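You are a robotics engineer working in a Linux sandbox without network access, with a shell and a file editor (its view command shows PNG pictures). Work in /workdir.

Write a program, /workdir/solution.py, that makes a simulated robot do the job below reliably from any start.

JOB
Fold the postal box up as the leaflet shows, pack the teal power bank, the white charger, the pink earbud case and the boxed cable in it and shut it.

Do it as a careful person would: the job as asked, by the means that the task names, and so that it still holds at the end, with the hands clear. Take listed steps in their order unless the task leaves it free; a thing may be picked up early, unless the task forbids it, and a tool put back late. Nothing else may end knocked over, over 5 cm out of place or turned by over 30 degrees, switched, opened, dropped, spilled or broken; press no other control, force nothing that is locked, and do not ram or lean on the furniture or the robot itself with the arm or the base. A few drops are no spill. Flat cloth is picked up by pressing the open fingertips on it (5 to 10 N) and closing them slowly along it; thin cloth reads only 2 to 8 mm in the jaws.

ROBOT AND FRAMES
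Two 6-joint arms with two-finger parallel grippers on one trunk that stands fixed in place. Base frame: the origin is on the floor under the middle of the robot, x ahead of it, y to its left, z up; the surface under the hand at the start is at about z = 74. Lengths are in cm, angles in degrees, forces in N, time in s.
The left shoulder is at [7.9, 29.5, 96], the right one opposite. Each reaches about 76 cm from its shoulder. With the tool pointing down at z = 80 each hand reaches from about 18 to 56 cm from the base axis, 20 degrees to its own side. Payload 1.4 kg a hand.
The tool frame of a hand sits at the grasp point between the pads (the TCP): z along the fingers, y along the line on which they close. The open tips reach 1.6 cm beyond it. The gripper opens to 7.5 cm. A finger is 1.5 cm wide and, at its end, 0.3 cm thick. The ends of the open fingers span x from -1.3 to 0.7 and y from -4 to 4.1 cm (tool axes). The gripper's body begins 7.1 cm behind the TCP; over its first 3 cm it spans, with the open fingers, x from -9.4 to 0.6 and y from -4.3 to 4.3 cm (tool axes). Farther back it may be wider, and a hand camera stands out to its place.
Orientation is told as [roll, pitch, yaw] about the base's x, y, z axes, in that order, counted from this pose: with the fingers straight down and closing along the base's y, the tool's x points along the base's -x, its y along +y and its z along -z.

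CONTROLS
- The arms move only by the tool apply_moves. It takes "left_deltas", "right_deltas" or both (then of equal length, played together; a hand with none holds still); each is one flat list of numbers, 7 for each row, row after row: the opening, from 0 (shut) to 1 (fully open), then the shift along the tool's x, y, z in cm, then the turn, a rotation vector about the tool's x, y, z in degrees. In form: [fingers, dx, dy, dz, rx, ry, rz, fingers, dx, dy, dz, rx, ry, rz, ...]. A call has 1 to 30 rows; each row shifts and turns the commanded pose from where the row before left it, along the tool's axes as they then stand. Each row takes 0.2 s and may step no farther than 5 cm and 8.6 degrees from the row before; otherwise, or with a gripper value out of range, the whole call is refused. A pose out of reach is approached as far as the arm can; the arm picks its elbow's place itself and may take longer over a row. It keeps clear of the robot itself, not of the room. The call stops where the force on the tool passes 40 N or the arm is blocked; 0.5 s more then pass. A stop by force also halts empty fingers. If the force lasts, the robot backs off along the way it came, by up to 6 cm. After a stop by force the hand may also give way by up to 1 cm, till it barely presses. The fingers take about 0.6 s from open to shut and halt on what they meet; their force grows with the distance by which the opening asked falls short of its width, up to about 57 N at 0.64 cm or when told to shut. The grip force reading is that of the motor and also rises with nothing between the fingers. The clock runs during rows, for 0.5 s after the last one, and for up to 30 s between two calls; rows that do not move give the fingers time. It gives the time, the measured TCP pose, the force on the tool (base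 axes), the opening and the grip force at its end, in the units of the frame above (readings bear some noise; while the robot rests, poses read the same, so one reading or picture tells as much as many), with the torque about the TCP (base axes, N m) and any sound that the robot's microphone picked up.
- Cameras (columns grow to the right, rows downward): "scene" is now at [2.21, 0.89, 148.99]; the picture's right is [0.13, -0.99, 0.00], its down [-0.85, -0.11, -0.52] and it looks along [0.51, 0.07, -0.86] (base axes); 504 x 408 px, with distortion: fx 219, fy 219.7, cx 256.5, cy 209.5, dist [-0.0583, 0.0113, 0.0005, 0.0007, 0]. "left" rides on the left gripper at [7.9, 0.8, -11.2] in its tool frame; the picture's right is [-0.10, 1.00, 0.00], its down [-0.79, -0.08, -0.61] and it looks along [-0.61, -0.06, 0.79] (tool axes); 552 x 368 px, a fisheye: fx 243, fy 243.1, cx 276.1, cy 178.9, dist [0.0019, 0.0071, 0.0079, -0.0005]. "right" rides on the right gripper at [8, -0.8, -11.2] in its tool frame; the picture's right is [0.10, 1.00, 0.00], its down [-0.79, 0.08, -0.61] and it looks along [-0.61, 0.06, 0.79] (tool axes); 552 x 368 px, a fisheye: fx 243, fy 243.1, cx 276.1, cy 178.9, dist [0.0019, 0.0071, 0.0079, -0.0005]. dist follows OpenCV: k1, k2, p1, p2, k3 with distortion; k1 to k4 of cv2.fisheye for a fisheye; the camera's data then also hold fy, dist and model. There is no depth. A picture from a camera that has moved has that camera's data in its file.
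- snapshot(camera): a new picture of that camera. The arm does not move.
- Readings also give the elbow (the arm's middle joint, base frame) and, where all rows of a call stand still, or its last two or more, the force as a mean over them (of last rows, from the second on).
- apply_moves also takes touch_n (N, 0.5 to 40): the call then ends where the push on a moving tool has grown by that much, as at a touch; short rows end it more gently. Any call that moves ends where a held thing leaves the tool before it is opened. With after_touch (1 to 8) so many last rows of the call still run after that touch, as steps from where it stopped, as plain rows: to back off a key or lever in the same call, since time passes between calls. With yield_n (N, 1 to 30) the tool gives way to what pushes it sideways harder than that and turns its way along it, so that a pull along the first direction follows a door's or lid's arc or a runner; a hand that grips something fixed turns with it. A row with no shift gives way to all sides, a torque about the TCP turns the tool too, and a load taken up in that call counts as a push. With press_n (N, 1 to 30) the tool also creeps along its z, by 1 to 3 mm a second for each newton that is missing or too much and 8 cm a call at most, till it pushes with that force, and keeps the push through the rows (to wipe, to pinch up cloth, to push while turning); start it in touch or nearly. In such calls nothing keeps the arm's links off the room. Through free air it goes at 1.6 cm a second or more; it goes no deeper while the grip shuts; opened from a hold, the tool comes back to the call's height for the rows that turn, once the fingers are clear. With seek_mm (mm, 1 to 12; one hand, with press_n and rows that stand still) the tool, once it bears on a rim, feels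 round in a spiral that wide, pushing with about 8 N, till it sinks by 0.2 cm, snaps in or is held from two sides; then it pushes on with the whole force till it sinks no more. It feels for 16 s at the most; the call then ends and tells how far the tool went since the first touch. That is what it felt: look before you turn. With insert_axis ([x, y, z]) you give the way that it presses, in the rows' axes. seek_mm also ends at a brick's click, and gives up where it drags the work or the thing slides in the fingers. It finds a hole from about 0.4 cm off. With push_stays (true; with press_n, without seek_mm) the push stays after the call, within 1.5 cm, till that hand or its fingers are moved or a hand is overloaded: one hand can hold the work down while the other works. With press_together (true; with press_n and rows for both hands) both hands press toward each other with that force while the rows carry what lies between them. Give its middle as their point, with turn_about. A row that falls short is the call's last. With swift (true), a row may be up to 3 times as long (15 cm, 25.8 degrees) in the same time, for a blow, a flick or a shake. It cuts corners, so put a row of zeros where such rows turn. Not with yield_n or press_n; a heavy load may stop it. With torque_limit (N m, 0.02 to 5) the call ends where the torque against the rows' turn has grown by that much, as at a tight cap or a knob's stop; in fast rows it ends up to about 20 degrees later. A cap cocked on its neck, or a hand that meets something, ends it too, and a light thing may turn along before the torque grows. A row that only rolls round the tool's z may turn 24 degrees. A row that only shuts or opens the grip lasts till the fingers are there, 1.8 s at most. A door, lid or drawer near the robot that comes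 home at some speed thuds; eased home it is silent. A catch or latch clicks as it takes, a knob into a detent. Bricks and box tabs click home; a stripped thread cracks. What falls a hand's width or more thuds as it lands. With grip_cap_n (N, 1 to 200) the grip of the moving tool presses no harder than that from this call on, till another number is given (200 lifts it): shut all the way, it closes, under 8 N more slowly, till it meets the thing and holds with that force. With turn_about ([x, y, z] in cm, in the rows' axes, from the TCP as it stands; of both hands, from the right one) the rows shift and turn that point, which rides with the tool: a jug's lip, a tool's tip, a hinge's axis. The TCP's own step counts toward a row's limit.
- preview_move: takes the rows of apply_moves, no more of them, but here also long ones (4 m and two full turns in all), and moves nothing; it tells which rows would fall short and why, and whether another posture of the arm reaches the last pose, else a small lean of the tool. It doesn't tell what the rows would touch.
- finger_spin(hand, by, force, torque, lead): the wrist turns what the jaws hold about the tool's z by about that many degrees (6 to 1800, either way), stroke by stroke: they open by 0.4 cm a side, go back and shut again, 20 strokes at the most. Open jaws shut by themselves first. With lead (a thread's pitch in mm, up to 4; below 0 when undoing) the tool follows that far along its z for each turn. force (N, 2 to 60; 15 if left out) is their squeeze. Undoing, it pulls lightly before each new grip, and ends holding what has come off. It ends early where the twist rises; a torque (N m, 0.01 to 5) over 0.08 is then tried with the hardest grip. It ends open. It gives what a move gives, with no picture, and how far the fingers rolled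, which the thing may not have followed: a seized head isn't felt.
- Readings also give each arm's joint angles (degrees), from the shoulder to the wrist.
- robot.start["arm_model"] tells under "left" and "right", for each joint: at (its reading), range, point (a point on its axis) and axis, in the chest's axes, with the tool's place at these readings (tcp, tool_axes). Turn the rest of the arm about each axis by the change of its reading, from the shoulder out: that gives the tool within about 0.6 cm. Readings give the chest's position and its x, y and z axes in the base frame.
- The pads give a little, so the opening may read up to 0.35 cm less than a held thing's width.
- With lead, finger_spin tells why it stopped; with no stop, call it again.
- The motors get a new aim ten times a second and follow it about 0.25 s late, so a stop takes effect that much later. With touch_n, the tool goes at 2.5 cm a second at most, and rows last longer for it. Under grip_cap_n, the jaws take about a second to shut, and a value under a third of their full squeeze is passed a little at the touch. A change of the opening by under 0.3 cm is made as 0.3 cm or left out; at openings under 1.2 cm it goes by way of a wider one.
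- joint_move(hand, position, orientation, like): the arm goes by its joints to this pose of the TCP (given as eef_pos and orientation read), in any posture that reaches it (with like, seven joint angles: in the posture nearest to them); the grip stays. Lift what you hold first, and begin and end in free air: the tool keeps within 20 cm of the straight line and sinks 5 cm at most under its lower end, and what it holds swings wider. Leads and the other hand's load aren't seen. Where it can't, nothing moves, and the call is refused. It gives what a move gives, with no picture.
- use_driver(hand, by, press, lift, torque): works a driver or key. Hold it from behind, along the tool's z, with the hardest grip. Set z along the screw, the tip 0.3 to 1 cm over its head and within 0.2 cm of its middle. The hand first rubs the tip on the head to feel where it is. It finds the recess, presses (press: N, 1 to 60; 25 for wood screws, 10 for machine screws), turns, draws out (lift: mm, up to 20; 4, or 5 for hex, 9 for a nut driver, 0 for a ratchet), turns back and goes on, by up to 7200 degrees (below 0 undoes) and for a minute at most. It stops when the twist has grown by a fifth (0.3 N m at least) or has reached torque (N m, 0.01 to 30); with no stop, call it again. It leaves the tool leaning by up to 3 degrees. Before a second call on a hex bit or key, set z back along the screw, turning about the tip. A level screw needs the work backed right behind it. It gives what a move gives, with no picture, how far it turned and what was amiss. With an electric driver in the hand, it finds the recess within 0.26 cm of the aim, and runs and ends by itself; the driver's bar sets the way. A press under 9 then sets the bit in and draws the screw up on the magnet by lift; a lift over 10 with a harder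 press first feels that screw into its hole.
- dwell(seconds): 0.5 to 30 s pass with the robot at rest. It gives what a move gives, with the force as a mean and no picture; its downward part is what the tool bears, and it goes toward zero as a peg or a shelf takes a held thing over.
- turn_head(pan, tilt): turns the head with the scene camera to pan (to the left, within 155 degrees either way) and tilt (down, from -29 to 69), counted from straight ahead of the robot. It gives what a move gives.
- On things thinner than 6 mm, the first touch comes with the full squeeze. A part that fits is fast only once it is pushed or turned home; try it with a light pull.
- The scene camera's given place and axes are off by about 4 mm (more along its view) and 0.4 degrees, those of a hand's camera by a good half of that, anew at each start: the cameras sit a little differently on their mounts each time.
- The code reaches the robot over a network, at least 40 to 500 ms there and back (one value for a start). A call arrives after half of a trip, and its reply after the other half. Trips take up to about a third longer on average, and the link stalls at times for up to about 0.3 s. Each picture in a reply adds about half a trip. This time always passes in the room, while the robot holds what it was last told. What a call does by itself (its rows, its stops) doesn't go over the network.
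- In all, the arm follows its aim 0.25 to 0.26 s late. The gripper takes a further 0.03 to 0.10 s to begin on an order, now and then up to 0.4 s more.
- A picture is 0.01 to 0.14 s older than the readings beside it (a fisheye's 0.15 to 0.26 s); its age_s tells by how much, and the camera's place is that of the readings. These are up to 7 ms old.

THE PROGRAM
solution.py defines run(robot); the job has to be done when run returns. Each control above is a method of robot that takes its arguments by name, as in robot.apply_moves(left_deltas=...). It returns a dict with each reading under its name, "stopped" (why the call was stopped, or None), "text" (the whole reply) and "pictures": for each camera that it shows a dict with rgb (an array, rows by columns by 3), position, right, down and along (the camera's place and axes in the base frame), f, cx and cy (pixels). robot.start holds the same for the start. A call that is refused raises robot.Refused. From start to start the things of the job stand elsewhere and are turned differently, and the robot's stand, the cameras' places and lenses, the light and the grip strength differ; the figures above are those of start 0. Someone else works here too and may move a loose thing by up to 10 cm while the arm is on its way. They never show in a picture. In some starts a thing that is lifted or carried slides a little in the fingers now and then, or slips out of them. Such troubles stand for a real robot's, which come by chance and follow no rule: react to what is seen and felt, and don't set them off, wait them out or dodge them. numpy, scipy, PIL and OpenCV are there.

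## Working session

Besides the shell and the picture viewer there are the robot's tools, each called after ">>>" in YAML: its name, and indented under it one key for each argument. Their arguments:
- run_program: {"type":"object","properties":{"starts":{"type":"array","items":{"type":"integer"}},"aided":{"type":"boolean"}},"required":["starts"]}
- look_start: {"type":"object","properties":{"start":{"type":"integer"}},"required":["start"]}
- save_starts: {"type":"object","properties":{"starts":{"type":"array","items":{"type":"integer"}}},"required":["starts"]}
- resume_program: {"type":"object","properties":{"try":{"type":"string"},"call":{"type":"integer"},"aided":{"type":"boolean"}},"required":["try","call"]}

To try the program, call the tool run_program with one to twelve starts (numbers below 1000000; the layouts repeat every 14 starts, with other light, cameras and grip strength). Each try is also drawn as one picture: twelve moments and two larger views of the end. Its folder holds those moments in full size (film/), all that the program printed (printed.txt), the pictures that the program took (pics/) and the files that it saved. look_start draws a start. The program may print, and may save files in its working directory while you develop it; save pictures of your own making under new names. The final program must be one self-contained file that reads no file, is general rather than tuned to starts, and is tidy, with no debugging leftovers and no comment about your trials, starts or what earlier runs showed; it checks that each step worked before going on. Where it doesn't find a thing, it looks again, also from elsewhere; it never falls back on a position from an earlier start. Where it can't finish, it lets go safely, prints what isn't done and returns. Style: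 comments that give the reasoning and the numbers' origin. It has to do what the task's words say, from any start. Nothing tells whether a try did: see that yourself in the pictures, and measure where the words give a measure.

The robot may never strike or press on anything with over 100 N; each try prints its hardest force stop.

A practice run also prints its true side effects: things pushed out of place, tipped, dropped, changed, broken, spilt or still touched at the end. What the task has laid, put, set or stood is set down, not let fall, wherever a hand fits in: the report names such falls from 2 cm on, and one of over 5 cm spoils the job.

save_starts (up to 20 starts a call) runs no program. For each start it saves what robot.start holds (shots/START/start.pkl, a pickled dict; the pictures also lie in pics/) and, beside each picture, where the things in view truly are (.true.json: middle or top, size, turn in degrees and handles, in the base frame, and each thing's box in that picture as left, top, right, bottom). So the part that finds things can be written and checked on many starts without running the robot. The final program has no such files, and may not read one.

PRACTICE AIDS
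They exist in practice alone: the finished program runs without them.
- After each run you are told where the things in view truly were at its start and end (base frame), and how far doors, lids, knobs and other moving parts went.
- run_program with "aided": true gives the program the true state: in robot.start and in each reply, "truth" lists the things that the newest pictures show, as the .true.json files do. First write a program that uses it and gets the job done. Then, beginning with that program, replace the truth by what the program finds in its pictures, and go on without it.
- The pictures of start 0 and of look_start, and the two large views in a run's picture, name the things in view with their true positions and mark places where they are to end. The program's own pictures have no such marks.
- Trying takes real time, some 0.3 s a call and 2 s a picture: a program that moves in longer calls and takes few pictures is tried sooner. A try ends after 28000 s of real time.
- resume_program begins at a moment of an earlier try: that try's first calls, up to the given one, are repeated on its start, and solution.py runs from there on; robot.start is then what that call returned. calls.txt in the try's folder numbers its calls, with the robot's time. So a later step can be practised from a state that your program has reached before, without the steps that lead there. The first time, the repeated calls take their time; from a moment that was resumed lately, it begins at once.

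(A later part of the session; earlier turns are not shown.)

```bash
cd /workdir && cat src/t_run.py src/p_pack.py src/y_dev.py
```

```text
    # ------------------------------------------------------------ the whole job

    def fold_sides(self):
        for name in ('near side', 'far side'):
            if self.blank.bent[name] < 72:
                self.crease(name)

    def fold_back_ears(self):
        """An ear under 83 degrees would jam the rising back wall."""
        self.fold_in('far back ear', 84, 100, (ASIDE, 41, -13, -2), gap=1.15)
        self.fold_in('near back ear', 84, 100, (MIDDLE, 41, -12, 0), gap=1.15)

    def fold_back(self):
        for _ in range(3):
            self.raise_back()
            if self.slope() > 25:
                return
        raise Trouble('the back wall does not stay up')

    def fold_lid_flaps(self):
        """The wings are creased nearly square, to slide in beside the walls. The tuck flap is
        creased only halfway, because its spring is all that keeps the lid shut."""
        for name in ('far wing', 'near wing'):
            self.fold_in(name, 77, 178, (MIDDLE, 39, -5, -46, 19), steady={'back wall': 48, 'lid': 4})
        self.fold_in('tuck', 38, 100, (MIDDLE, 39, -8, 0))

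    def set_down(self):
        """Leave the box where the left hand reaches all of its floor."""
        away = np.subtract(self.spot(39, -6, 0), (self.blank.x, self.blank.y))
        if self.held or abs(away).max() > 2 or abs(self.blank.yaw) > 8:
            self.present(MIDDLE, 39, -6, 0)
            self.release_front()

    def let_go(self):
        """Set down what the hands hold, and take them away."""
        if self.arms.opening['right'] < 3:
            self.arms.shift('right', 0, 3.5, still=3)
        self.arms.shift('right', 4 * Z, step=1.5)
        self.park('right')
        self.release_front()
        self.arms.shift('left', 3 * Z, step=1.5, grip_cap_n=200)
        self.park('left')


def run(robot):
    """Work through the leaflet. After a setback the hands let go, the box is found afresh and
    the step is taken up again from what is then seen."""
    job = Job(robot)
    steps = [(job.fold_sides, 'the sides are not folded up'), (job.fold_front_ears, 'the front ears are not turned in'),
             (job.fold_front, 'the front wall is not locked'), (job.fold_back_ears, 'the back ears are not turned in'),
             (job.fold_back, 'the back wall is not raised'), (job.fold_lid_flaps, "the lid's flaps are not folded"),
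             (job.pack, 'the things are not all packed'), (job.shut, 'the lid is not shut')]
    job, steps = devsteps(robot, job, steps)  #D
    for _ in range(6):
        try:
            if not DEV.pop('skip survey', 0):  #D
                job.survey()  #U
            while steps:
                steps[0][0]()
                steps.pop(0)
            job.park('left', 'right')
            finale(job)  #D
            print('The box is folded, packed and shut.')
            return
        except (Trouble, robot.Refused) as trouble:
            print('Setback:', trouble)
            setback(job, trouble)  #D
            job.let_go()
    print('Not done:', '; '.join(undone for _, undone in steps))

    # ------------------------------------------------------------ packing

    def support(self, point):
        """The height of what a thing at this place lies on."""
        if abs(self.blank.local(point)[:2]).max() < 9:
            return TABLE + CARD
        return TABLE + TRAY * (cv2.pointPolygonTest(np.float32(self.tray), np.float32(point[:2]), True) > -1)

    def over(self, foot, heading, rise, pitch=20):
        """The left hand with its jaws across a heading and its fingertips `rise` cm above where
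        they grip a thing. The wedge-shaped fingers fit between the walls best when pitched."""
        R = about(Z, heading - 180) @ about(-Y, pitch) @ DOWN
        return foot + (0.55 + rise) * Z - TIP * R[:, 2], R

    def handy(self, foot, heading):
        """How much room the arm has for gripping at a place, and the better of the two headings."""
        return max((min(self.arms.room('left', *self.over(foot, way, rise)) for rise in (0, HOVER)), way) for way in (heading, heading + 180))

    def packed(self, name, foot, heading):
        """Whether a thing lies in the box, clear of where the wings and the tuck flap come down."""
        length, width, _, cut = ITEMS[name][0]
        corners = np.array([(a * (length - cut), b * (width - cut), 0) for a in (-0.5, 0.5) for b in (-0.5, 0.5)])
        u, v, _ = self.blank.local(foot + corners @ about(Z, heading).T).T
        return abs(u).max() < 8.5 and -8.4 < v.min() and v.max() < 7.3

    def take_stock(self):
        """Where the things are that aren't packed yet. Looks into the box, then over the tray and,
        while something is missing, from elsewhere."""
        def note(view, near):
            for name in ITEMS:
                places[name] = places.get(name) or find_item(view, name, near, self.support)
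                itemnote(self, name, places[name], view)  #D

        places, middle = {}, self.blank.world([0, 0, 0])
        pose = self.over(self.blank.world([-4, 0, 0]), self.blank.yaw + 180, 0, 10)
        self.arms.travel('left', *self.arms.raised('left', *pose, 15), SPAN, 12)
        note(self.look('left'), [middle[:2]])
        centre, sides, angle = cv2.minAreaRect(np.float32(self.tray))
        tray, across = np.array([*centre, TABLE]), angle + 90 * (sides[0] > sides[1])
        everywhere = np.vstack([self.tray[::5], np.linspace(tray, middle, 5)[:, :2]])
        for spot in (tray, None, (tray + middle) / 2, tray + 10 * Y):
            if all(places.values()):
                break
            if spot is None:
                self.park('left')
            else:
                spot = spot + 4 * unit((SHOULDER['left'] - spot) * [1, 1, 0])
                pose = self.over(spot, self.handy(spot, across)[1], 0)
                self.arms.travel('left', *self.arms.raised('left', *pose, 14), SPAN, 12)
            note(self.arms.view('scene' if spot is None else 'left'), everywhere)
        return {name: place for name, place in places.items() if place is None or not self.packed(name, *place)}

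    def home_in(self, name, place, pose_for):
        """Bring the left hand over a thing, and look till it lies where it is expected: it may
        have been moved meanwhile. Gives its place, or None if it has gone."""
        for _ in range(4):
            pose = pose_for(*place)
            if pose is None:
                return None
            self.arms.travel('left', *pose, HOVER)
            view = self.arms.view('left')
            was, place = place[0], find_item(view, name, [place[0][:2]], self.support)
            itemnote(self, name, place, view)  #D
            if place is None or np.linalg.norm(place[0] - was) < 1.2:
                return place
        return None

    def draw_nearer(self, name, place):
        """Hook a leaning finger over a thing's far top edge and slide it toward the shoulder."""
        length, width, height, _ = ITEMS[name][0]

        def hooked(foot, heading):
            out, depth = max(((about(Z, heading + a)[:, 0], width if a % 180 else length) for a in range(0, 360, 90)),
                             key=lambda way: way[0] @ (foot - SHOULDER['left']))
            hook = foot + (height - 0.6) * Z + (depth / 2 + 1.2) * out
            poses = [(hook - TIP * R[:, 2], R) for lean in (50, 57, 64) for side in (1, -1) for R in [straddle(out, side, lean)]]
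            return max(poses, key=lambda pose: min(8, *(self.arms.ease('left', pose[0] + up * Z, pose[1]) for up in (0, 3)))) + (out,)

        place = self.home_in(name, place, lambda *place: (hooked(*place)[0] + 3 * Z, hooked(*place)[1], 0))
        if place is None:
            return
        p, R, out = hooked(*place)
        # a grip from above reaches about 52 cm from the shoulder
        far = np.clip(np.linalg.norm((place[0] - SHOULDER['left'])[:2]) - 46, 3, 16)
        lag = self.arms.settle('left', p + 2 * Z, R, 0)
        path = [(*pushing('left', p - d * out + lag, R, p - d * out + TIP * R[:, 2], -9 * Z), 0) for d in np.linspace(0, far, 5)]
        self.arms.move({'left': [(p + lag, R, 0)] + path}, step=0.8)
        self.arms.move({'left': [(p - (far - 1) * out + 5 * Z, R, 0)]}, step=2)
        brief('hook')  #D

    def has(self, name):
        return abs(self.arms.get('left', 'gripper_width') - ITEMS[name][0][1] + 0.15) < 0.6

    def pick(self, name, place):
        """Grip a thing across its width and lift it. Gives whether the hand has it."""
        def above(foot, heading):
            room, heading = self.handy(foot, heading)
            return (*self.over(foot, heading, HOVER), SPAN) if room > 3 else None

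        place = self.home_in(name, place, above)
        if place is None:
            return False
        foot, heading = place[0], self.handy(*place)[1]
        opening = min(SPAN, ITEMS[name][0][1] + (1.4 if self.support(foot) == TABLE + CARD else 2.2))
        lag = self.arms.settle('left', *self.over(foot, heading, 3), opening)
        p, R = self.over(foot, heading, 0)
        self.arms.move({'left': [(p + lag, R, opening)]}, step=0.8, touch_n=14)
        if self.arms.true('left')[0][2] < p[2] + 0.9:
            self.arms.shift('left', 0, 0, still=6, grip_cap_n=SQUEEZE)
        if not self.has(name):
            self.open_and_rise(opening)
            return False
        self.arms.shift('left', 3 * Z, step=1.5, holding=True)
        return self.has(name)

    def open_and_rise(self, opening):
        self.arms.shift('left', 0, opening, still=3)
        self.arms.shift('left', HOVER * Z, step=1.5)
        self.arms.shift('left', 0, SPAN, grip_cap_n=200)

    def stow(self, name):
        """Set the thing in the left hand down at its place in the box."""
        u, v, facing = ITEMS[name][1]
        heading = self.handy(self.blank.world([u, v, CARD]), facing + self.blank.yaw)[1]
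        self.arms.travel('left', *self.over(self.blank.world([u, v, CARD]), heading, HOVER + 1), 0, HOVER + 1.8, holding=True)
        if self.has(name):
            self.look('left')
            # if it has slid in the fingers and meets a wall, try nearer to the middle
            for share in (1, 0.7, 0.4):
                slot = self.blank.world([share * u, share * v, CARD])
                lag = self.arms.settle('left', *self.over(slot, heading, HOVER), 0, holding=True)
                p, R = self.over(slot, heading, -0.1)
                self.arms.move({'left': [(p + lag, R, 0)]}, step=0.8, touch_n=12, holding=True)
                if self.arms.true('left')[0][2] < p[2] + 2.6 or not self.has(name):
                    break
        self.open_and_rise(ITEMS[name][0][1] + 0.8)

    def pack(self):
        """Near things go first, which clears the way for sliding the far ones within reach."""
        self.set_down()
        self.park('right')
        for _ in range(16):
            stage(self, 'stock')  #D
            places = self.take_stock()
            if not places:
                return
            found = [name for name in places if places[name]]
            if not found:
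                raise Trouble(f'the {next(iter(places))} is not to be seen')
            name = min(found, key=lambda name: np.linalg.norm(places[name][0] - SHOULDER['left']))
            brief(name[:4])  #D
            if self.handy(*places[name])[0] < 5:
                self.draw_nearer(name, places[name])
            elif self.pick(name, places[name]):
                self.stow(name)
                brief('in')  #D
            else:
                self.arms.shift('left', 0, SPAN, grip_cap_n=200)
        raise Trouble('the things do not get into the box')

np.set_printoptions(suppress=True, linewidth=200)
TRUTH = {}; DEV = {'n': 0, 'draw': True, 'quiet': False}
CALL = 0; LAST = [None]; ITEMLOG = []
def log(*a):
    a = [x.round(1) if isinstance(x, np.ndarray) else x for x in a]
    if DEV.get('loud', True): print(*a)
    with open('detail.txt', 'a') as f: print(*a, file=f)
def quietly(*a):
    with open('detail.txt', 'a') as f: print(*a, file=f)
def brief(*a):
    if not DEV.get('loud', True): print(*a, end=' ', flush=True)
def stage(job, name):
    savestate(job)
    log(f'== {name} call {job.robot.calls}'); brief(f"\n[{''.join(w[0] for w in name.split()) if ' ' in name else name}@{job.robot.calls}]")
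def tname(n):
    return {'tuck': 'lid flap', 'floor': ''}.get(n, n.replace('near', 'right').replace('far', 'left').replace('wing', 'lid wing'))
def tell(*names):
    return ','.join(f"{TRUTH[tname(n)]['now']:.0f}" + '?' * (TRUTH[tname(n)]['call'] < DEV['spy'].calls - 3) if tname(n) in TRUTH else '?' for n in names)
def tall(tag=''):
    b = TRUTH.get('postal box')
    log('  ', tag, b and (b['centre'], round(b['yaw'] % 360 - 180), b['tilt']), {n: round(TRUTH[tname(n)]['now']) for n in PANELS if tname(n) in TRUTH and abs(TRUTH[tname(n)]['now']) > 1})
class Spy:
    def __init__(s, r): s.r = r; s.start = r.start; s.Refused = r.Refused; s.calls = 0; s.take(r.start); DEV['spy'] = s
    def take(s, rd):
        tr = rd.get('truth') or []
        new = {t['name'].replace('postal box ', ''): t for t in (tr['things'] if isinstance(tr, dict) else tr)}
        for t in new.values(): t['call'] = getattr(s, 'calls', 0)
        TRUTH.update(new)
        if 'lid' in new and 'back wall' not in new and 'postal box' in TRUTH:
            b = TRUTH['postal box']; B = true_blank(); q = (np.array(new['lid']['centre']) - b['centre']) @ B.R; l = new['lid']['now']
            TRUTH['back wall'] = dict(now=np.degrees(np.arctan2(q[2], BACK - q[1]) - np.arctan2(8.15 * sin(l), 4.81 + 8.15 * cos(l))), call=new['lid']['call'])
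        for l in rd.get('text', '').split('\n'):
            if 'sound' in l or 'click' in l or 'thud' in l: log('   HEARD', l[:100])
        return rd
    def __getattr__(s, k):
        def f(**kw):
            s.calls += 1
            if s.calls > DEV.get('maxcalls', 9999): brief('MAXCALLS'); raise SystemExit
            return s.take(getattr(s.r, k)(**kw))
        return f
def drawn(view, blank):
    im = view.rgb[:, :, ::-1].astype(np.uint8).copy()
    m = Marks(view, blank); miss, sure = m.match(3)
    for q, d, f, o in zip(m.uv, miss, sure, m.outer):
        cv2.circle(im, (int(round(q[0])), int(round(q[1]))), 1, (255, 0, 255) if np.isnan(f) else ((0, 255, 0) if o else (255, 255, 0)) if f > 0.4 and abs(d) < 2 else (0, 0, 255), -1)
    return im
def seen(cam, view, fit, guess, doubt):
    import pickle
    DEV['n'] += 1; b = TRUTH.get('postal box'); blank = fit.blank; now = DEV['spy'].calls
    fresh = {n: TRUTH[tname(n)]['now'] for n in PANELS if tname(n) in TRUTH and TRUTH[tname(n)]['call'] >= now - 1}
    err = (np.array([blank.x, blank.y, blank.yaw]) - [(t := true_blank()).x, t.y, t.yaw]).round(1) if b and b['call'] >= now - 1 else np.zeros(3)
    off = [f'{n} {blank.bent[n]:.0f}/{fresh[n]:.0f}' for n in fresh if abs(blank.bent[n] - fresh[n]) > 5 or doubt.get(n, 0) > 7]
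    log(f"  v{DEV['n']} {cam[0]} c{now} {fit.share:.2f} at {blank.x:.1f},{blank.y:.1f},{blank.yaw:.0f}" + (f' t{blank.tilt:.0f}' if blank.tilt else '') + f" err{err}", *([view.skew.round(1), view.slip.round(1)] if view.tool else []), *off)
    if fit.share < 0.62 or abs(err[:2]).max() > 2: brief(f"<v{DEV['n']} {fit.share:.2f} {abs(err[:2]).max():.1f}>")
    if DEV['draw']:
        cv2.imwrite(f"v{DEV['n']:03d}.jpg", drawn(view, blank))
        as_dict = lambda B: dict(x=B.x, y=B.y, yaw=B.yaw, bent=dict(B.bent), tilt=B.tilt)
        pickle.dump(dict(picture=small(view.picture), cam=cam, call=now, who=callers(), tool=view.tool, opening=view.opening, skew=view.skew, slip=view.slip, mount=view.mount, limbs=view.limbs,
                         blank=as_dict(blank), guess=as_dict(guess), doubt=doubt, start=fit.start, share=fit.share, truth=fresh, box=b), open(f"v{DEV['n']:03d}.pkl", 'wb'))
def itemnote(job, name, place, view):
    import pickle
    t = TRUTH.get(name)
    if place is not None and ITEMLOG == ['old']: return
    (log if place else quietly)('   item', name[:5], ITEMLOG, *([place[0].round(1), round(place[1])] if place else ['NO']), *([t['centre'], round(t['yaw'] + 90), t['tilt'] or ''] if t else []))
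    ITEMLOG[:] = ['old']
    if DEV.get('lastview') is not view:
        DEV['lastview'] = view; DEV['n'] += 1
        pickle.dump(dict(picture=small(view.picture), tool=view.tool, opening=view.opening, skew=view.skew, slip=view.slip, mount=view.mount, limbs=view.limbs, tag=name, truth=dict(TRUTH)), open(f"i{DEV['n']:03d}.pkl", 'wb'))
MOMENTS = []
def devsteps(robot, job, steps):
    global CALL, STATES
    DEV.update(OPTIONS)
    if MOMENTS:
        _, CALL, first, state = min(MOMENTS, key=lambda m: abs(m[0] - robot.start['clock'])); STATES = [state]
        if first: DEV['first'] = first
    names = [f.__name__ for f, _ in steps]
    if CALL: DEV['skip survey'] = not DEV.get('survey'); DEV['maxcalls'] += CALL
    job = resumed(robot, call=CALL) if CALL else Job(Spy(robot))
    keep = names[names.index(DEV.get('first', names[0])):names.index(DEV.get('last', names[-1])) + 1]
    return job, [(getattr(job, n), u) for n, (_, u) in zip(names, steps) if n in keep]
def setback(job, trouble):
    log('SETBACK', trouble, job.robot.calls); DEV['setbacks'] = DEV.get('setbacks', 0) + 1
    if DEV['setbacks'] > DEV.get('maxsetbacks', 1): finale(job); raise SystemExit
def finale(job):
    job.robot.snapshot(camera='scene')
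    if TRUTH: print('END', job.robot.calls, tell('front wall', 'back wall', 'lid', 'tuck', 'near wing', 'far wing'))
def from_truth(job):
    for c in ('scene', 'left', 'right'): job.robot.snapshot(camera=c)
    b = TRUTH['postal box']
    job.blank = true_blank(); job.blank.bent = ({n: TRUTH[tname(n)]['now'] if tname(n) in TRUTH else 0. for n in PANELS})

NOTE = []
def note(foot):
    a, h = foot.arms, foot.hand
    if DEV.get('steps'): a.robot.snapshot(camera=h)
    NOTE.append(f"r{foot.roll:.0f}:{tell(*DEV['flap'].split(',')) if DEV.get('steps') else ''} S{foot.squeeze():.0f} w{a.get(h, 'gripper_width'):.1f}" + (f" N{foot.felt():.0f}" if abs(foot.felt() - foot.push) > 4 else ''))
def peek(job):
    job.robot.snapshot(camera='right'); job.robot.snapshot(camera='scene')
def cheat(job):
    job.robot.snapshot(camera='right'); job.robot.snapshot(camera='scene')
    for n in PANELS:
        if tname(n) in TRUTH: job.blank.bent[n] = TRUTH[tname(n)]['now']

def stopnote(t):
    import inspect
    if 'as much as' in t: return log('   touch')
    who = '<'.join(f.function for f in inspect.stack()[2:5])
    t = t.replace('out of reach, approached as far as the arm can', 'OOR').replace('(1 is at the shoulder)', '').replace('the force on the tool passed its limit at', 'force').split('(the readings')[0]
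    log('   STOP', who + ' ' + t[:110]); brief('STOP', who.split('<')[0], t.split('the arm ')[-1].replace('would meet the ', '')[:22] if 'OOR' in t else t[-28:]); DEV['stops'] = DEV.get('stops', 0) + 1
    if DEV['stops'] > DEV.get('maxstops', 2): log(*NOTE); raise SystemExit

def resumed(robot, run=None, call=None):
    job = Job(Spy(robot)); from_truth(job); DEV.update(quiet=True)
    job.robot.calls += call
    d = [d for d in STATES if d['calls'] <= call][-1]
    job.edge, job.tray = d['edge'], np.array(d['tray']); a = job.arms
    if len(job.tray) < 10:
        corners = np.array([[32.8, 17.8], [63.3, 8.3], [67.5, 21.6], [37, 31.2]]); job.tray = np.linspace(corners, np.roll(corners, -1, axis=0), 30, axis=1).reshape(-1, 2)
    for h in SHOULDER: a.skew[h], a.slip[h], a.mounts[h] = np.array(d['skew'][h]), np.array(d['slip'][h]), [np.array(m) for m in d['mount'][h]]
    job.blank.bent = {**d['bent']}
    if DEV.get('cheat', True): cheat(job)
    for h in SHOULDER: a.lessons[h] = [(a.skew[h], a.slip[h])] if a.skew[h].any() else []
    if d.get('taken'):
        job.taken, job.grip, job.held = tuple(d['taken']), tuple(np.array(g) for g in d['grip']), Blank(*d['held'][:3], None, d['held'][3]); a.opening['left'] = 0.
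    return job
def savestate(job):
    import json; a = job.arms
    if job.edge is None: return
    with open('states.txt', 'a') as f: print(json.dumps(dict(calls=job.robot.calls, taken=job.taken, grip=job.held and [g.round(4).tolist() for g in job.grip], held=job.held and [float(v) for v in (job.held.x, job.held.y, job.held.yaw, job.held.tilt)], edge=float(job.edge), tray=job.tray.round(1).tolist(), bent={k: round(float(v)) for k, v in job.blank.bent.items()},
        skew={h: a.skew[h].round(2).tolist() for h in SHOULDER}, slip={h: a.slip[h].round(2).tolist() for h in SHOULDER}, mount={h: [np.median(a.mounts[h], axis=0).round(2).tolist()] if a.mounts[h] else [] for h in SHOULDER})), file=f)
def state(job, tag=''):
    if not DEV.get('states'): return
    job.robot.snapshot(camera='left'); job.robot.snapshot(camera='right'); a = job.arms
    p, R = a.true('left'); t = job.blank.local(p + R @ [0, -a.get('left', 'gripper_width') / 2, TIP]) - [0, 8.64, 0]
    log(tag, tell('front wall', 'wall top', 'inner wall'), tabat(), '|', tell('near side', 'far side'), '|', tell('near front ear', 'far front ear'), t[1:].round(1), a.get('left', 'ft_force').round(), f"w{a.get('left', 'gripper_width'):.1f} g{a.get('left', 'grip_force'):.0f}", *([TRUTH['postal box']['centre'][:2], TRUTH['postal box']['tilt']] if DEV.get('box') != (str(TRUTH['postal box']['centre'][:2]), TRUTH['postal box']['tilt']) else []))
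    DEV['box'] = str(TRUTH['postal box']['centre'][:2]), TRUTH['postal box']['tilt']

def lidstate(job, tag=''):
    if not DEV.get('lids'): return
    for c in ('scene', 'left', 'right'): job.robot.snapshot(camera=c)
    b = TRUTH['postal box']; a = job.arms
    log(tag, tell('back wall', 'lid', 'tuck'), '|', tell('near wing', 'far wing'), '|', tell('near back ear', 'far back ear'), a.get('right', 'ft_force').round(), a.get('left', 'ft_force').round(), b['centre'][:2], round(b['yaw'] % 360 - 180), b['tilt'] or '')
def small(p):
    return {**p, 'rgb': cv2.imencode('.png', np.asarray(p['rgb'], np.uint8))[1]}
def callers():
    import inspect
    return [f.function for f in inspect.stack()[2:7]]

def tabat():
    f, a, b = (TRUTH[n]['now'] for n in ('front wall', 'wall top', 'inner wall'))
    return f"tab {4.8 * cos(f) + .68 * cos(f + a) + 4.83 * cos(f + a + b):.2f}" if a + b > 150 else ''

def true_blank(B=None):
    b = TRUTH['postal box']; yaw = b['yaw'] % 360 - 180; tilt = float(b['tilt']) if b['tilt'] > 2.5 else 0.
    c = np.array(b['centre']) - Blank(0, 0, yaw, None, tilt).world([0, 0, CARD / 2])
    return Blank(c[0], c[1], yaw, B and B.bent, tilt)
```

```bash
cd /workdir && cat tmp/t6.py | head -40; cat src/k_job.py
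```

```text
exec(open('/workdir/dev/off.py').read())
DEV.update(dry=True,loud=False)
def rightgrip(B,angle=90,lean=28,v=-4):
    out=np.array([-1.,0,0]); R=B.axes()@straddle(out,1,angle-90,lean*out[0])
    return B.world([-9.15,v,-0.2]+3.6*(out*cos(angle)+Z*sin(angle))),R
for x,y,yaw in [(40,-14,1),(41.5,-14,1),(39,-14,1),(40,-18.5,1),(41.5,-19,1),(39,-18.5,1)]:
    B=Blank(x,y,yaw); job=fake(B); job.arms.aimed['right']=rightgrip(B)
    print(x,y,yaw, round(job.arms.room('right',*rightgrip(B))), round(job.arms.room('right',*rightgrip(B,78))))
    for u,pitch in ((-1.8,14),):
        r=[];g=[]
        for ahead,z,lean,op,which in ((0,7.2,0,.9,0),(-4.35,5.1,10,5,-1),(-4.2,4.1,5,4.6,-1),(-2.7,.5,-1,3.1,-1),(-.4,6.5,2,2.6,0),(0,9,8,7.5,0),(7.9,1.3,60,5,1)):
            P=job.finger('left',B,[u,FRONT+ahead,z],-lean,op,which,pitch=pitch)
            r.append(round(job.arms.ease('left',*P))); g.append(round(4*gap(balls('left',*P[:2]),balls('right',*job.arms.aimed['right']))))
        print('  ',u,pitch,r,g)

# ---------------------------------------------------------------- the job

class Job:
    def __init__(self, robot):
        self.arms, self.blank, self.edge, self.tray = Arms(robot), None, None, None
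        # while the left hand has the box: how it took it, its pose in the box's frame, and where it has put the box
        self.taken, self.grip, self.held = None, None, None
        self.robot = robot  #D

    # ------------------------------------------------------------ looking

    def survey(self):
        """With the hands out of the way, find the blank, the table's edge and the tray. The scene
        camera, good to 0.4 degrees and 0.6 cm, then tells the right hand how far off it reads."""
        self.park('left', 'right')
        view = self.arms.view('scene')
        guess = self.blank or Blank(43, -13, 0)     # the middle of the arms' reach; the search covers the table
        fit = Fit(view, guess, {**self.doubts(8), 'place': 6, 'yaw': 12, 'skew': 0, 'slip': 0})
        seen('scene', fit.view, fit, guess, {})  #D
        if fit.share < 0.5:
            raise Trouble('the box is not to be seen')
        self.blank, self.tray = fit.blank, tray_outline(view)
        self.edge = self.edge or table_edge(view, self.blank)
        self.hover('far side', inward=8)
        self.look('right', {'place': 0.6, 'yaw': 0.5, 'skew': 1.5 if self.arms.lessons['right'] else 4})

    def doubts(self, creases=2):
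        """How far the blank may have changed unseen since the last look."""
        bent = self.blank.bent if self.blank else {}
        doubt = {name: creases for name in bent if bent[name] > 12}
        if 'back wall' in doubt:
            doubt.update({'back wall': creases + 3, 'lid': creases + 1})    # these sag and swing
        return {**doubt, 'place': 0.8, 'yaw': 2, 'tilt': 2} if self.held else doubt

    def look(self, hand, doubt=None, states=({},)):
        """Place the blank afresh, as a hand's own camera sees it. Where some creases may be in
        quite different `states`, each gets a fit of its own."""
        self.arms.recall(hand)
        view, at, doubt = self.arms.view(hand), self.held or self.blank, {**self.doubts(), **(doubt or {})}
        fits = [Fit(view, Blank(at.x, at.y, at.yaw, {**self.blank.bent, **state}, at.tilt), doubt) for state in states]
        fit = max(fits, key=lambda fit: fit.score)
        seen(hand, fit.view, fit, fit.guess, doubt)  #D
        if fit.share < 0.5:
            raise Trouble('the box does not look as it should')
        self.blank = fit.blank
        self.arms.learn(hand, fit.view)
        return fit.view

    def align(self, doubt=None, states=({},)):
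        """Correct the left hand's pose by the blank as the right hand has placed it."""
        self.look('left', {'place': 0, 'yaw': 0, 'slip': 1, 'skew': 2 if self.arms.lessons['left'] else 4, **(doubt or {})}, states)

    def hover(self, name, inward, ahead=0.):
        """Bring the right hand over the card inside of a side wall."""
        out, (crease, side) = np.array([*PANELS[name][2], 0.]), SIDES[name]
        R = self.blank.axes() @ straddle(out, side, 0)
        spot = self.blank.world(np.array([*crease, 2]) - out * inward + ahead * Y)
        self.arms.travel('right', *self.arms.raised('right', spot, R, self.clearance()), SPAN, self.clearance())

    def inspect(self, name, doubt=3):
        """Measure a side wall's angle. The edge of a low wall moves along the line of sight, so
        that gets a second look, from where its front ear's tip shows between the fingers."""
        self.hover(name, 6)
        self.look('right', {name: doubt})
        if doubt > 7 and self.blank.bent[name] < 58:
            self.hover(name, -2.5, 4)
            self.look('right', {name: 11})

    def clearance(self):
        """The height over the table at which fingertips pass over all of the card."""
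        return max(7., self.blank.rims()[0][:, 2].max() - TABLE + 2) if self.blank else 7.

    def park(self, *hands):
        """Put hands aside, where they hide nothing and the lid can't meet them."""
        for hand in hands:
            self.arms.travel(hand, np.array([24., 1.4 * SHOULDER[hand][1], 96.]), DOWN, SPAN, self.clearance())

    def spot(self, x, y, yaw):
        """The place nearest to a wanted one where the box's floor is on the table and the
        card keeps 2 cm from the tray."""
        blank = Blank(max(x, self.edge + 7), y, yaw, self.blank.bent)
        while distance.cdist(blank.rims()[0][:, :2], self.tray).min() < 2:
            blank = Blank(blank.x, blank.y - 0.5, yaw, blank.bent)
        return blank.x, blank.y

    # ------------------------------------------------------------ the side walls

    def stroke(self, name, hand='right'):
        """Bend one flap further, with one hand."""
        out, (crease, side), length, peak = np.array([*PANELS[name][2], 0.]), SIDES[name], WALL, SIDE_PEAK
        angle = start = max(self.blank.bent[name], 0.)
        height, reach = length * sin(start), corner(length, start, 0, 0)[0]
        # close to the crease the span from the inner finger to the edge hardly changes
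        inset = 1.0 if height < 0.7 else min(7.0 - reach, length + 0.9)
        opening = min(SPAN, inset + reach + 0.6 + start / 60)
        roll = -np.degrees(CARD / opening) if start < 50 else 2.
        foot = Foothold(self.arms, hand, self.blank, [*crease, 0] - out * inset, out, side, opening, roll)
        foot.borne, back = 0.5 if start < 50 else 1., []
        NOTE[:] = [f'{name} from {start:.1f} d{inset:.1f}']; DEV['flap'] = name  #D
        try:
            foot.land(17, height + 1.5)
            if start < 25:
                foot.level()
            if start < 50:
                angle, inset = lift_flap(foot, length, start, inset)
            if angle - foot.roll > 44 and foot.roll < 20:
                angle, back = fold_over(foot, length, angle, inset, peak)
        except Trouble:
            pass        # the next look tells what came of it
        foot.leave(back, length + 1)
        self.blank.bent[name] = max(start, springs_back_to(angle))
        log(*NOTE, f'peak {angle:.0f}')  #D

    def drag(self, x, y, hand='right'):
        """Slide the blank: the fingertips hold on card better than card does on the table."""
        by = np.array([x - self.blank.x, y - self.blank.y, 0])
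        foot = Foothold(self.arms, hand, self.blank, (-2, -4), X, -1, 3.)
        foot.borne = 0.5
        NOTE[:] = ['drag']; DEV['flap'] = 'floor'  #D
        foot.land(10, 7)
        foot.blank = self.blank = Blank(x, y, self.blank.yaw, self.blank.bent)
        p, R, opening = foot.pose(-foot.depth, 10)
        self.arms.move({hand: [(p + unit(by), R, opening)]}, step=1.5)
        # the soft arm trails by some 2 cm
        self.arms.shift(hand, 1.3 * (foot.pose()[0] - self.arms.true(hand)[0]) * [1, 1, 0], step=1.)
        self.arms.move({hand: [(p, R, opening)]})
        foot.rise(7)
        log(*NOTE, by.round(1))  #D

    def take_side(self, wall='near side', lean=0., v=-2.):
        """Pinch a raised side wall with the right hand, which leans toward the lid by `lean`.
        Gives the hand's pose as a function of the blank's place and the wall's angle."""
        rest, (crease, side), out = self.blank.bent[wall], SIDES[wall], np.array([*PANELS[wall][2], 0.])

        def grip(blank, rise=0., opening=0., angle=rest):
            # where the hand can't lean as far as the wall, the jaws bend it upright
            R = blank.axes() @ straddle(out, side, max(angle - 90, -8 if wall == 'far side' else -20), lean * out[0])
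            return blank.world([crease[0], v, rise] + 3.6 * (out * cos(angle) + Z * sin(angle))), R, opening

        self.arms.travel('right', *grip(self.blank, 3.5, 3.5), clear=6.5)
        self.arms.move({'right': [grip(self.blank, 0, 3.5)]}, step=1.5)
        self.arms.move({'right': [grip(self.blank)]}, still=3)
        return grip

    def release_side(self, grip):
        self.arms.move({'right': [grip(self.blank, 0, 3.5)]}, still=2)
        self.arms.move({'right': [grip(self.blank, 4.5, 3.5)]}, step=2.5)

    def place(self, x, y, yaw):
        """Move and turn the blank by its near side wall."""
        grip, start = self.take_side(), self.blank
        self.blank = Blank(x, y, yaw, start.bent)
        self.arms.move({'right': [grip(start, 0.3), grip(self.blank, 0.3), grip(self.blank)]}, step=1.5, angle=3)
        self.release_side(grip)

    def hold(self, hand, spot, roll, push=20):
        """Press the card on the table with shut fingers that lean toward the lid by `roll`."""
        NOTE[:] = ['hold']; DEV['flap'] = 'floor'  #D
        foot = Foothold(self.arms, hand, self.blank, spot, Y, 1, 0., roll)
        foot.land(push, 7)
        return foot

    def crease(self, name):
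        """Bend a side wall stroke by stroke. It stays at 82 degrees at best."""
        stage(self, name)  #D
        self.inspect(name)
        x = 39      # within easy reach
        if name == 'near side':
            # the outer finger has to come down either on the table or well clear of it
            flush = self.edge + self.blank.x - self.blank.world([-14, -4, 0])[0]
            x = max(x, flush + 2.4) if flush < 38.5 else flush - 2.8
        for _ in range(14):
            before, place = self.blank.bent[name], self.spot(x, -15, self.blank.yaw)
            if before >= 79:
                return
            if np.hypot(place[0] - self.blank.x, (place[1] - self.blank.y) / 2) > (1.5 if before < 25 and x != 39 else 2.5):
                self.drag(*place)
                self.inspect(name)
            self.stroke(name)
            self.inspect(name, 22)
            brief(f'{self.blank.bent[name]:.0f}/{tell(name)}')  #D
            if min(before, self.blank.bent[name]) > 70:
                return
        raise Trouble(f'the {name} does not stay bent')

    # ------------------------------------------------------------ small flaps

    def on_flap(self, name, angle, wide, lean, opening=0., back=0., across=0., above=0., others=None, pull=0.):
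        """The right hand with its jaws on the faces of a flap that is bent by `angle`. It may be
        drawn `back`, moved `across` toward the crease, or held `above` the flap's inner face."""
        point, along = (np.array([*part, 0.]) for part in PINCHES[name][:2])
        out, blank = np.array([*PANELS[name][2], 0.]), self.blank
        F, t = Blank(blank.x, blank.y, blank.yaw, {**blank.bent, **(others or {}), name: angle}, blank.tilt).frames()[name]
        z, x = cos(lean) * along - sin(lean) * out, -wide * (cos(lean) * out + sin(lean) * along)
        return F @ (point + (CARD / 2 + above) * Z - across * out - (TIP + back) * z - pull * Y) + t, F @ np.c_[x, np.cross(z, x), z], opening

    def twist(self, name, most, steady=None):
        """Pinch a flap and turn it about its crease by `most` degrees, or as far as the wrist goes.
        `steady` names angles to which other creases are taken meanwhile."""
        def turned(angle, way, opening=0., back=0.):
            # a leaning side wall is drawn upright as the jaws close, which is easier on the wrist
            share = 1 if ear else np.clip((angle - start) / 40, 0, 1)
            others = {n: share * a + (1 - share) * self.blank.bent[n] for n, a in (steady or {}).items()}
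            # the lid would buckle at its two hinges if it weren't kept taut
            return self.on_flap(name, angle, *way, opening, back, others=others, pull=0.8 * share * ('wing' in name))

        def range_of(way):
            angles = np.linspace(start, most, 14)
            room = np.minimum.accumulate([self.arms.room('right', *turned(start, way, back=4))]
                                         + [self.arms.room('right', *turned(a, way)) for a in angles])[1:]
            return max(zip(angles + np.minimum(room, 12) / 3 - 1000 * (room < 4), angles)) + (way,)

        start, ear = self.blank.bent[name], name.endswith(' ear')
        score, peak, way = max(map(range_of, PINCHES[name][3]))
        log(name, f'{start:.0f} to {peak:.0f}', way, round(score - peak))  #D
        if DEV.get('dry'): return round(peak), way, round(3 * (score - peak))  #D
        if score < start + 20:
            raise Trouble(f'the {name} is out of reach')
        self.arms.travel('right', *turned(start, way, SPAN, 4), self.clearance())
        self.look('right', {name: 3})
        start, wide = self.blank.bent[name], 4.5 if ear else 5.5
        lag = self.arms.settle('right', *turned(start, way, wide, 3))
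        p, R, _ = turned(start, way)
        self.arms.move({'right': [(p + lag, R, wide)]}, step=1.5)
        self.arms.move({'right': [(p + lag, R, 0)]}, still=3)
        log('  closed', self.arms.get('right', 'gripper_width'))  #D
        self.arms.move({'right': [(p + lag, R, 0) for a in np.arange(peak, start, -8)[::-1] for p, R, _ in [turned(a, way)]]}, still=3)
        if DEV.get('peaks'): peek(self); log('  peak', tell(name, PANELS[name][0], 'back wall'), self.arms.get('right', 'ft_force').round(), self.arms.get('right', 'gripper_width'))  #D
        rest = self.blank.bent[name] = max(start, springs_back_to(peak))
        back = [turned(a, way) for a in np.arange(peak, rest + 20, -8)] + [self.on_flap(name, rest, *way)]
        self.arms.move({'right': [(p + lag, R, 0) for p, R, _ in back]})
        self.arms.shift('right', 0, 4, still=2)
        away = self.arms.raised('right', *self.on_flap(name, rest, *way, back=4, others=steady if ear else None)[:2], 0)
        self.arms.move({'right': [(*away, 4), (*away, SPAN)]}, step=2.5)
        if 'wing' in name:
            # from where the hand is, the wing lines up with the box's side and can't be made out
            self.arms.shift('right', self.blank.axes() @ X * -6 * PANELS[name][2][0], step=2.5)
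        self.look('right', {name: 20, **{other: 6 for other in steady or {}}})

    def hem(self, name, gap):
        """Fold a standing flap back on its neighbour. One finger slides along behind that panel
        while the other pushes the flap over; then the jaws close on both, down to `gap`."""
        point, _, length, grips = PINCHES[name]
        radius = (np.array(point) - PANELS[name][1]) @ PANELS[name][2]

        def at(way, beyond, opening, back=0.):
            return self.on_flap(name, 0, *way, opening, back, radius - beyond, opening / 2 - 0.7 * min(1, opening / 2))

        wide = 0.55 * length + 0.7
        steps = [(0.6 * length + 1, wide, 4), (0.6 * length + 1, wide), (-0.3 * length, wide), (-0.6 * length, 0.75 * wide),
                 (-0.6 * length, gap), (-0.6 * length, SPAN), (-0.6 * length, SPAN, 5)]
        room, way = max((5 * min(9, *(self.arms.room('right', *at(way, *step)) for step in steps)) + 3 * way[0] - abs(way[1]) / 10, way) for way in grips)
        log('hem', name, way, round(room))  #D
        if DEV.get('dry'): return way, round(min(self.arms.room('right', *at(way, *step)) for step in steps))  #D
        self.arms.travel('right', *at(way, *steps[0])[:2], SPAN, self.clearance())
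        self.look('right', {name: 4})
        lag = self.arms.settle('right', *at(way, *steps[0]))
        for step in steps[1:]:
            p, R, opening = at(way, *step)
            self.arms.move({'right': [(p + lag, R, opening)]}, step=1.2, still=2 * (step[1] in (gap, SPAN)))
            if DEV.get('peaks'): peek(self); log('  ', np.round(step, 1), tell(name, PANELS[name][0], 'back wall'), self.arms.get('right', 'ft_force').round(), self.arms.get('right', 'gripper_width'))  #D
        self.blank.bent[name] = 88.
        self.look('right', {name: 15})
```

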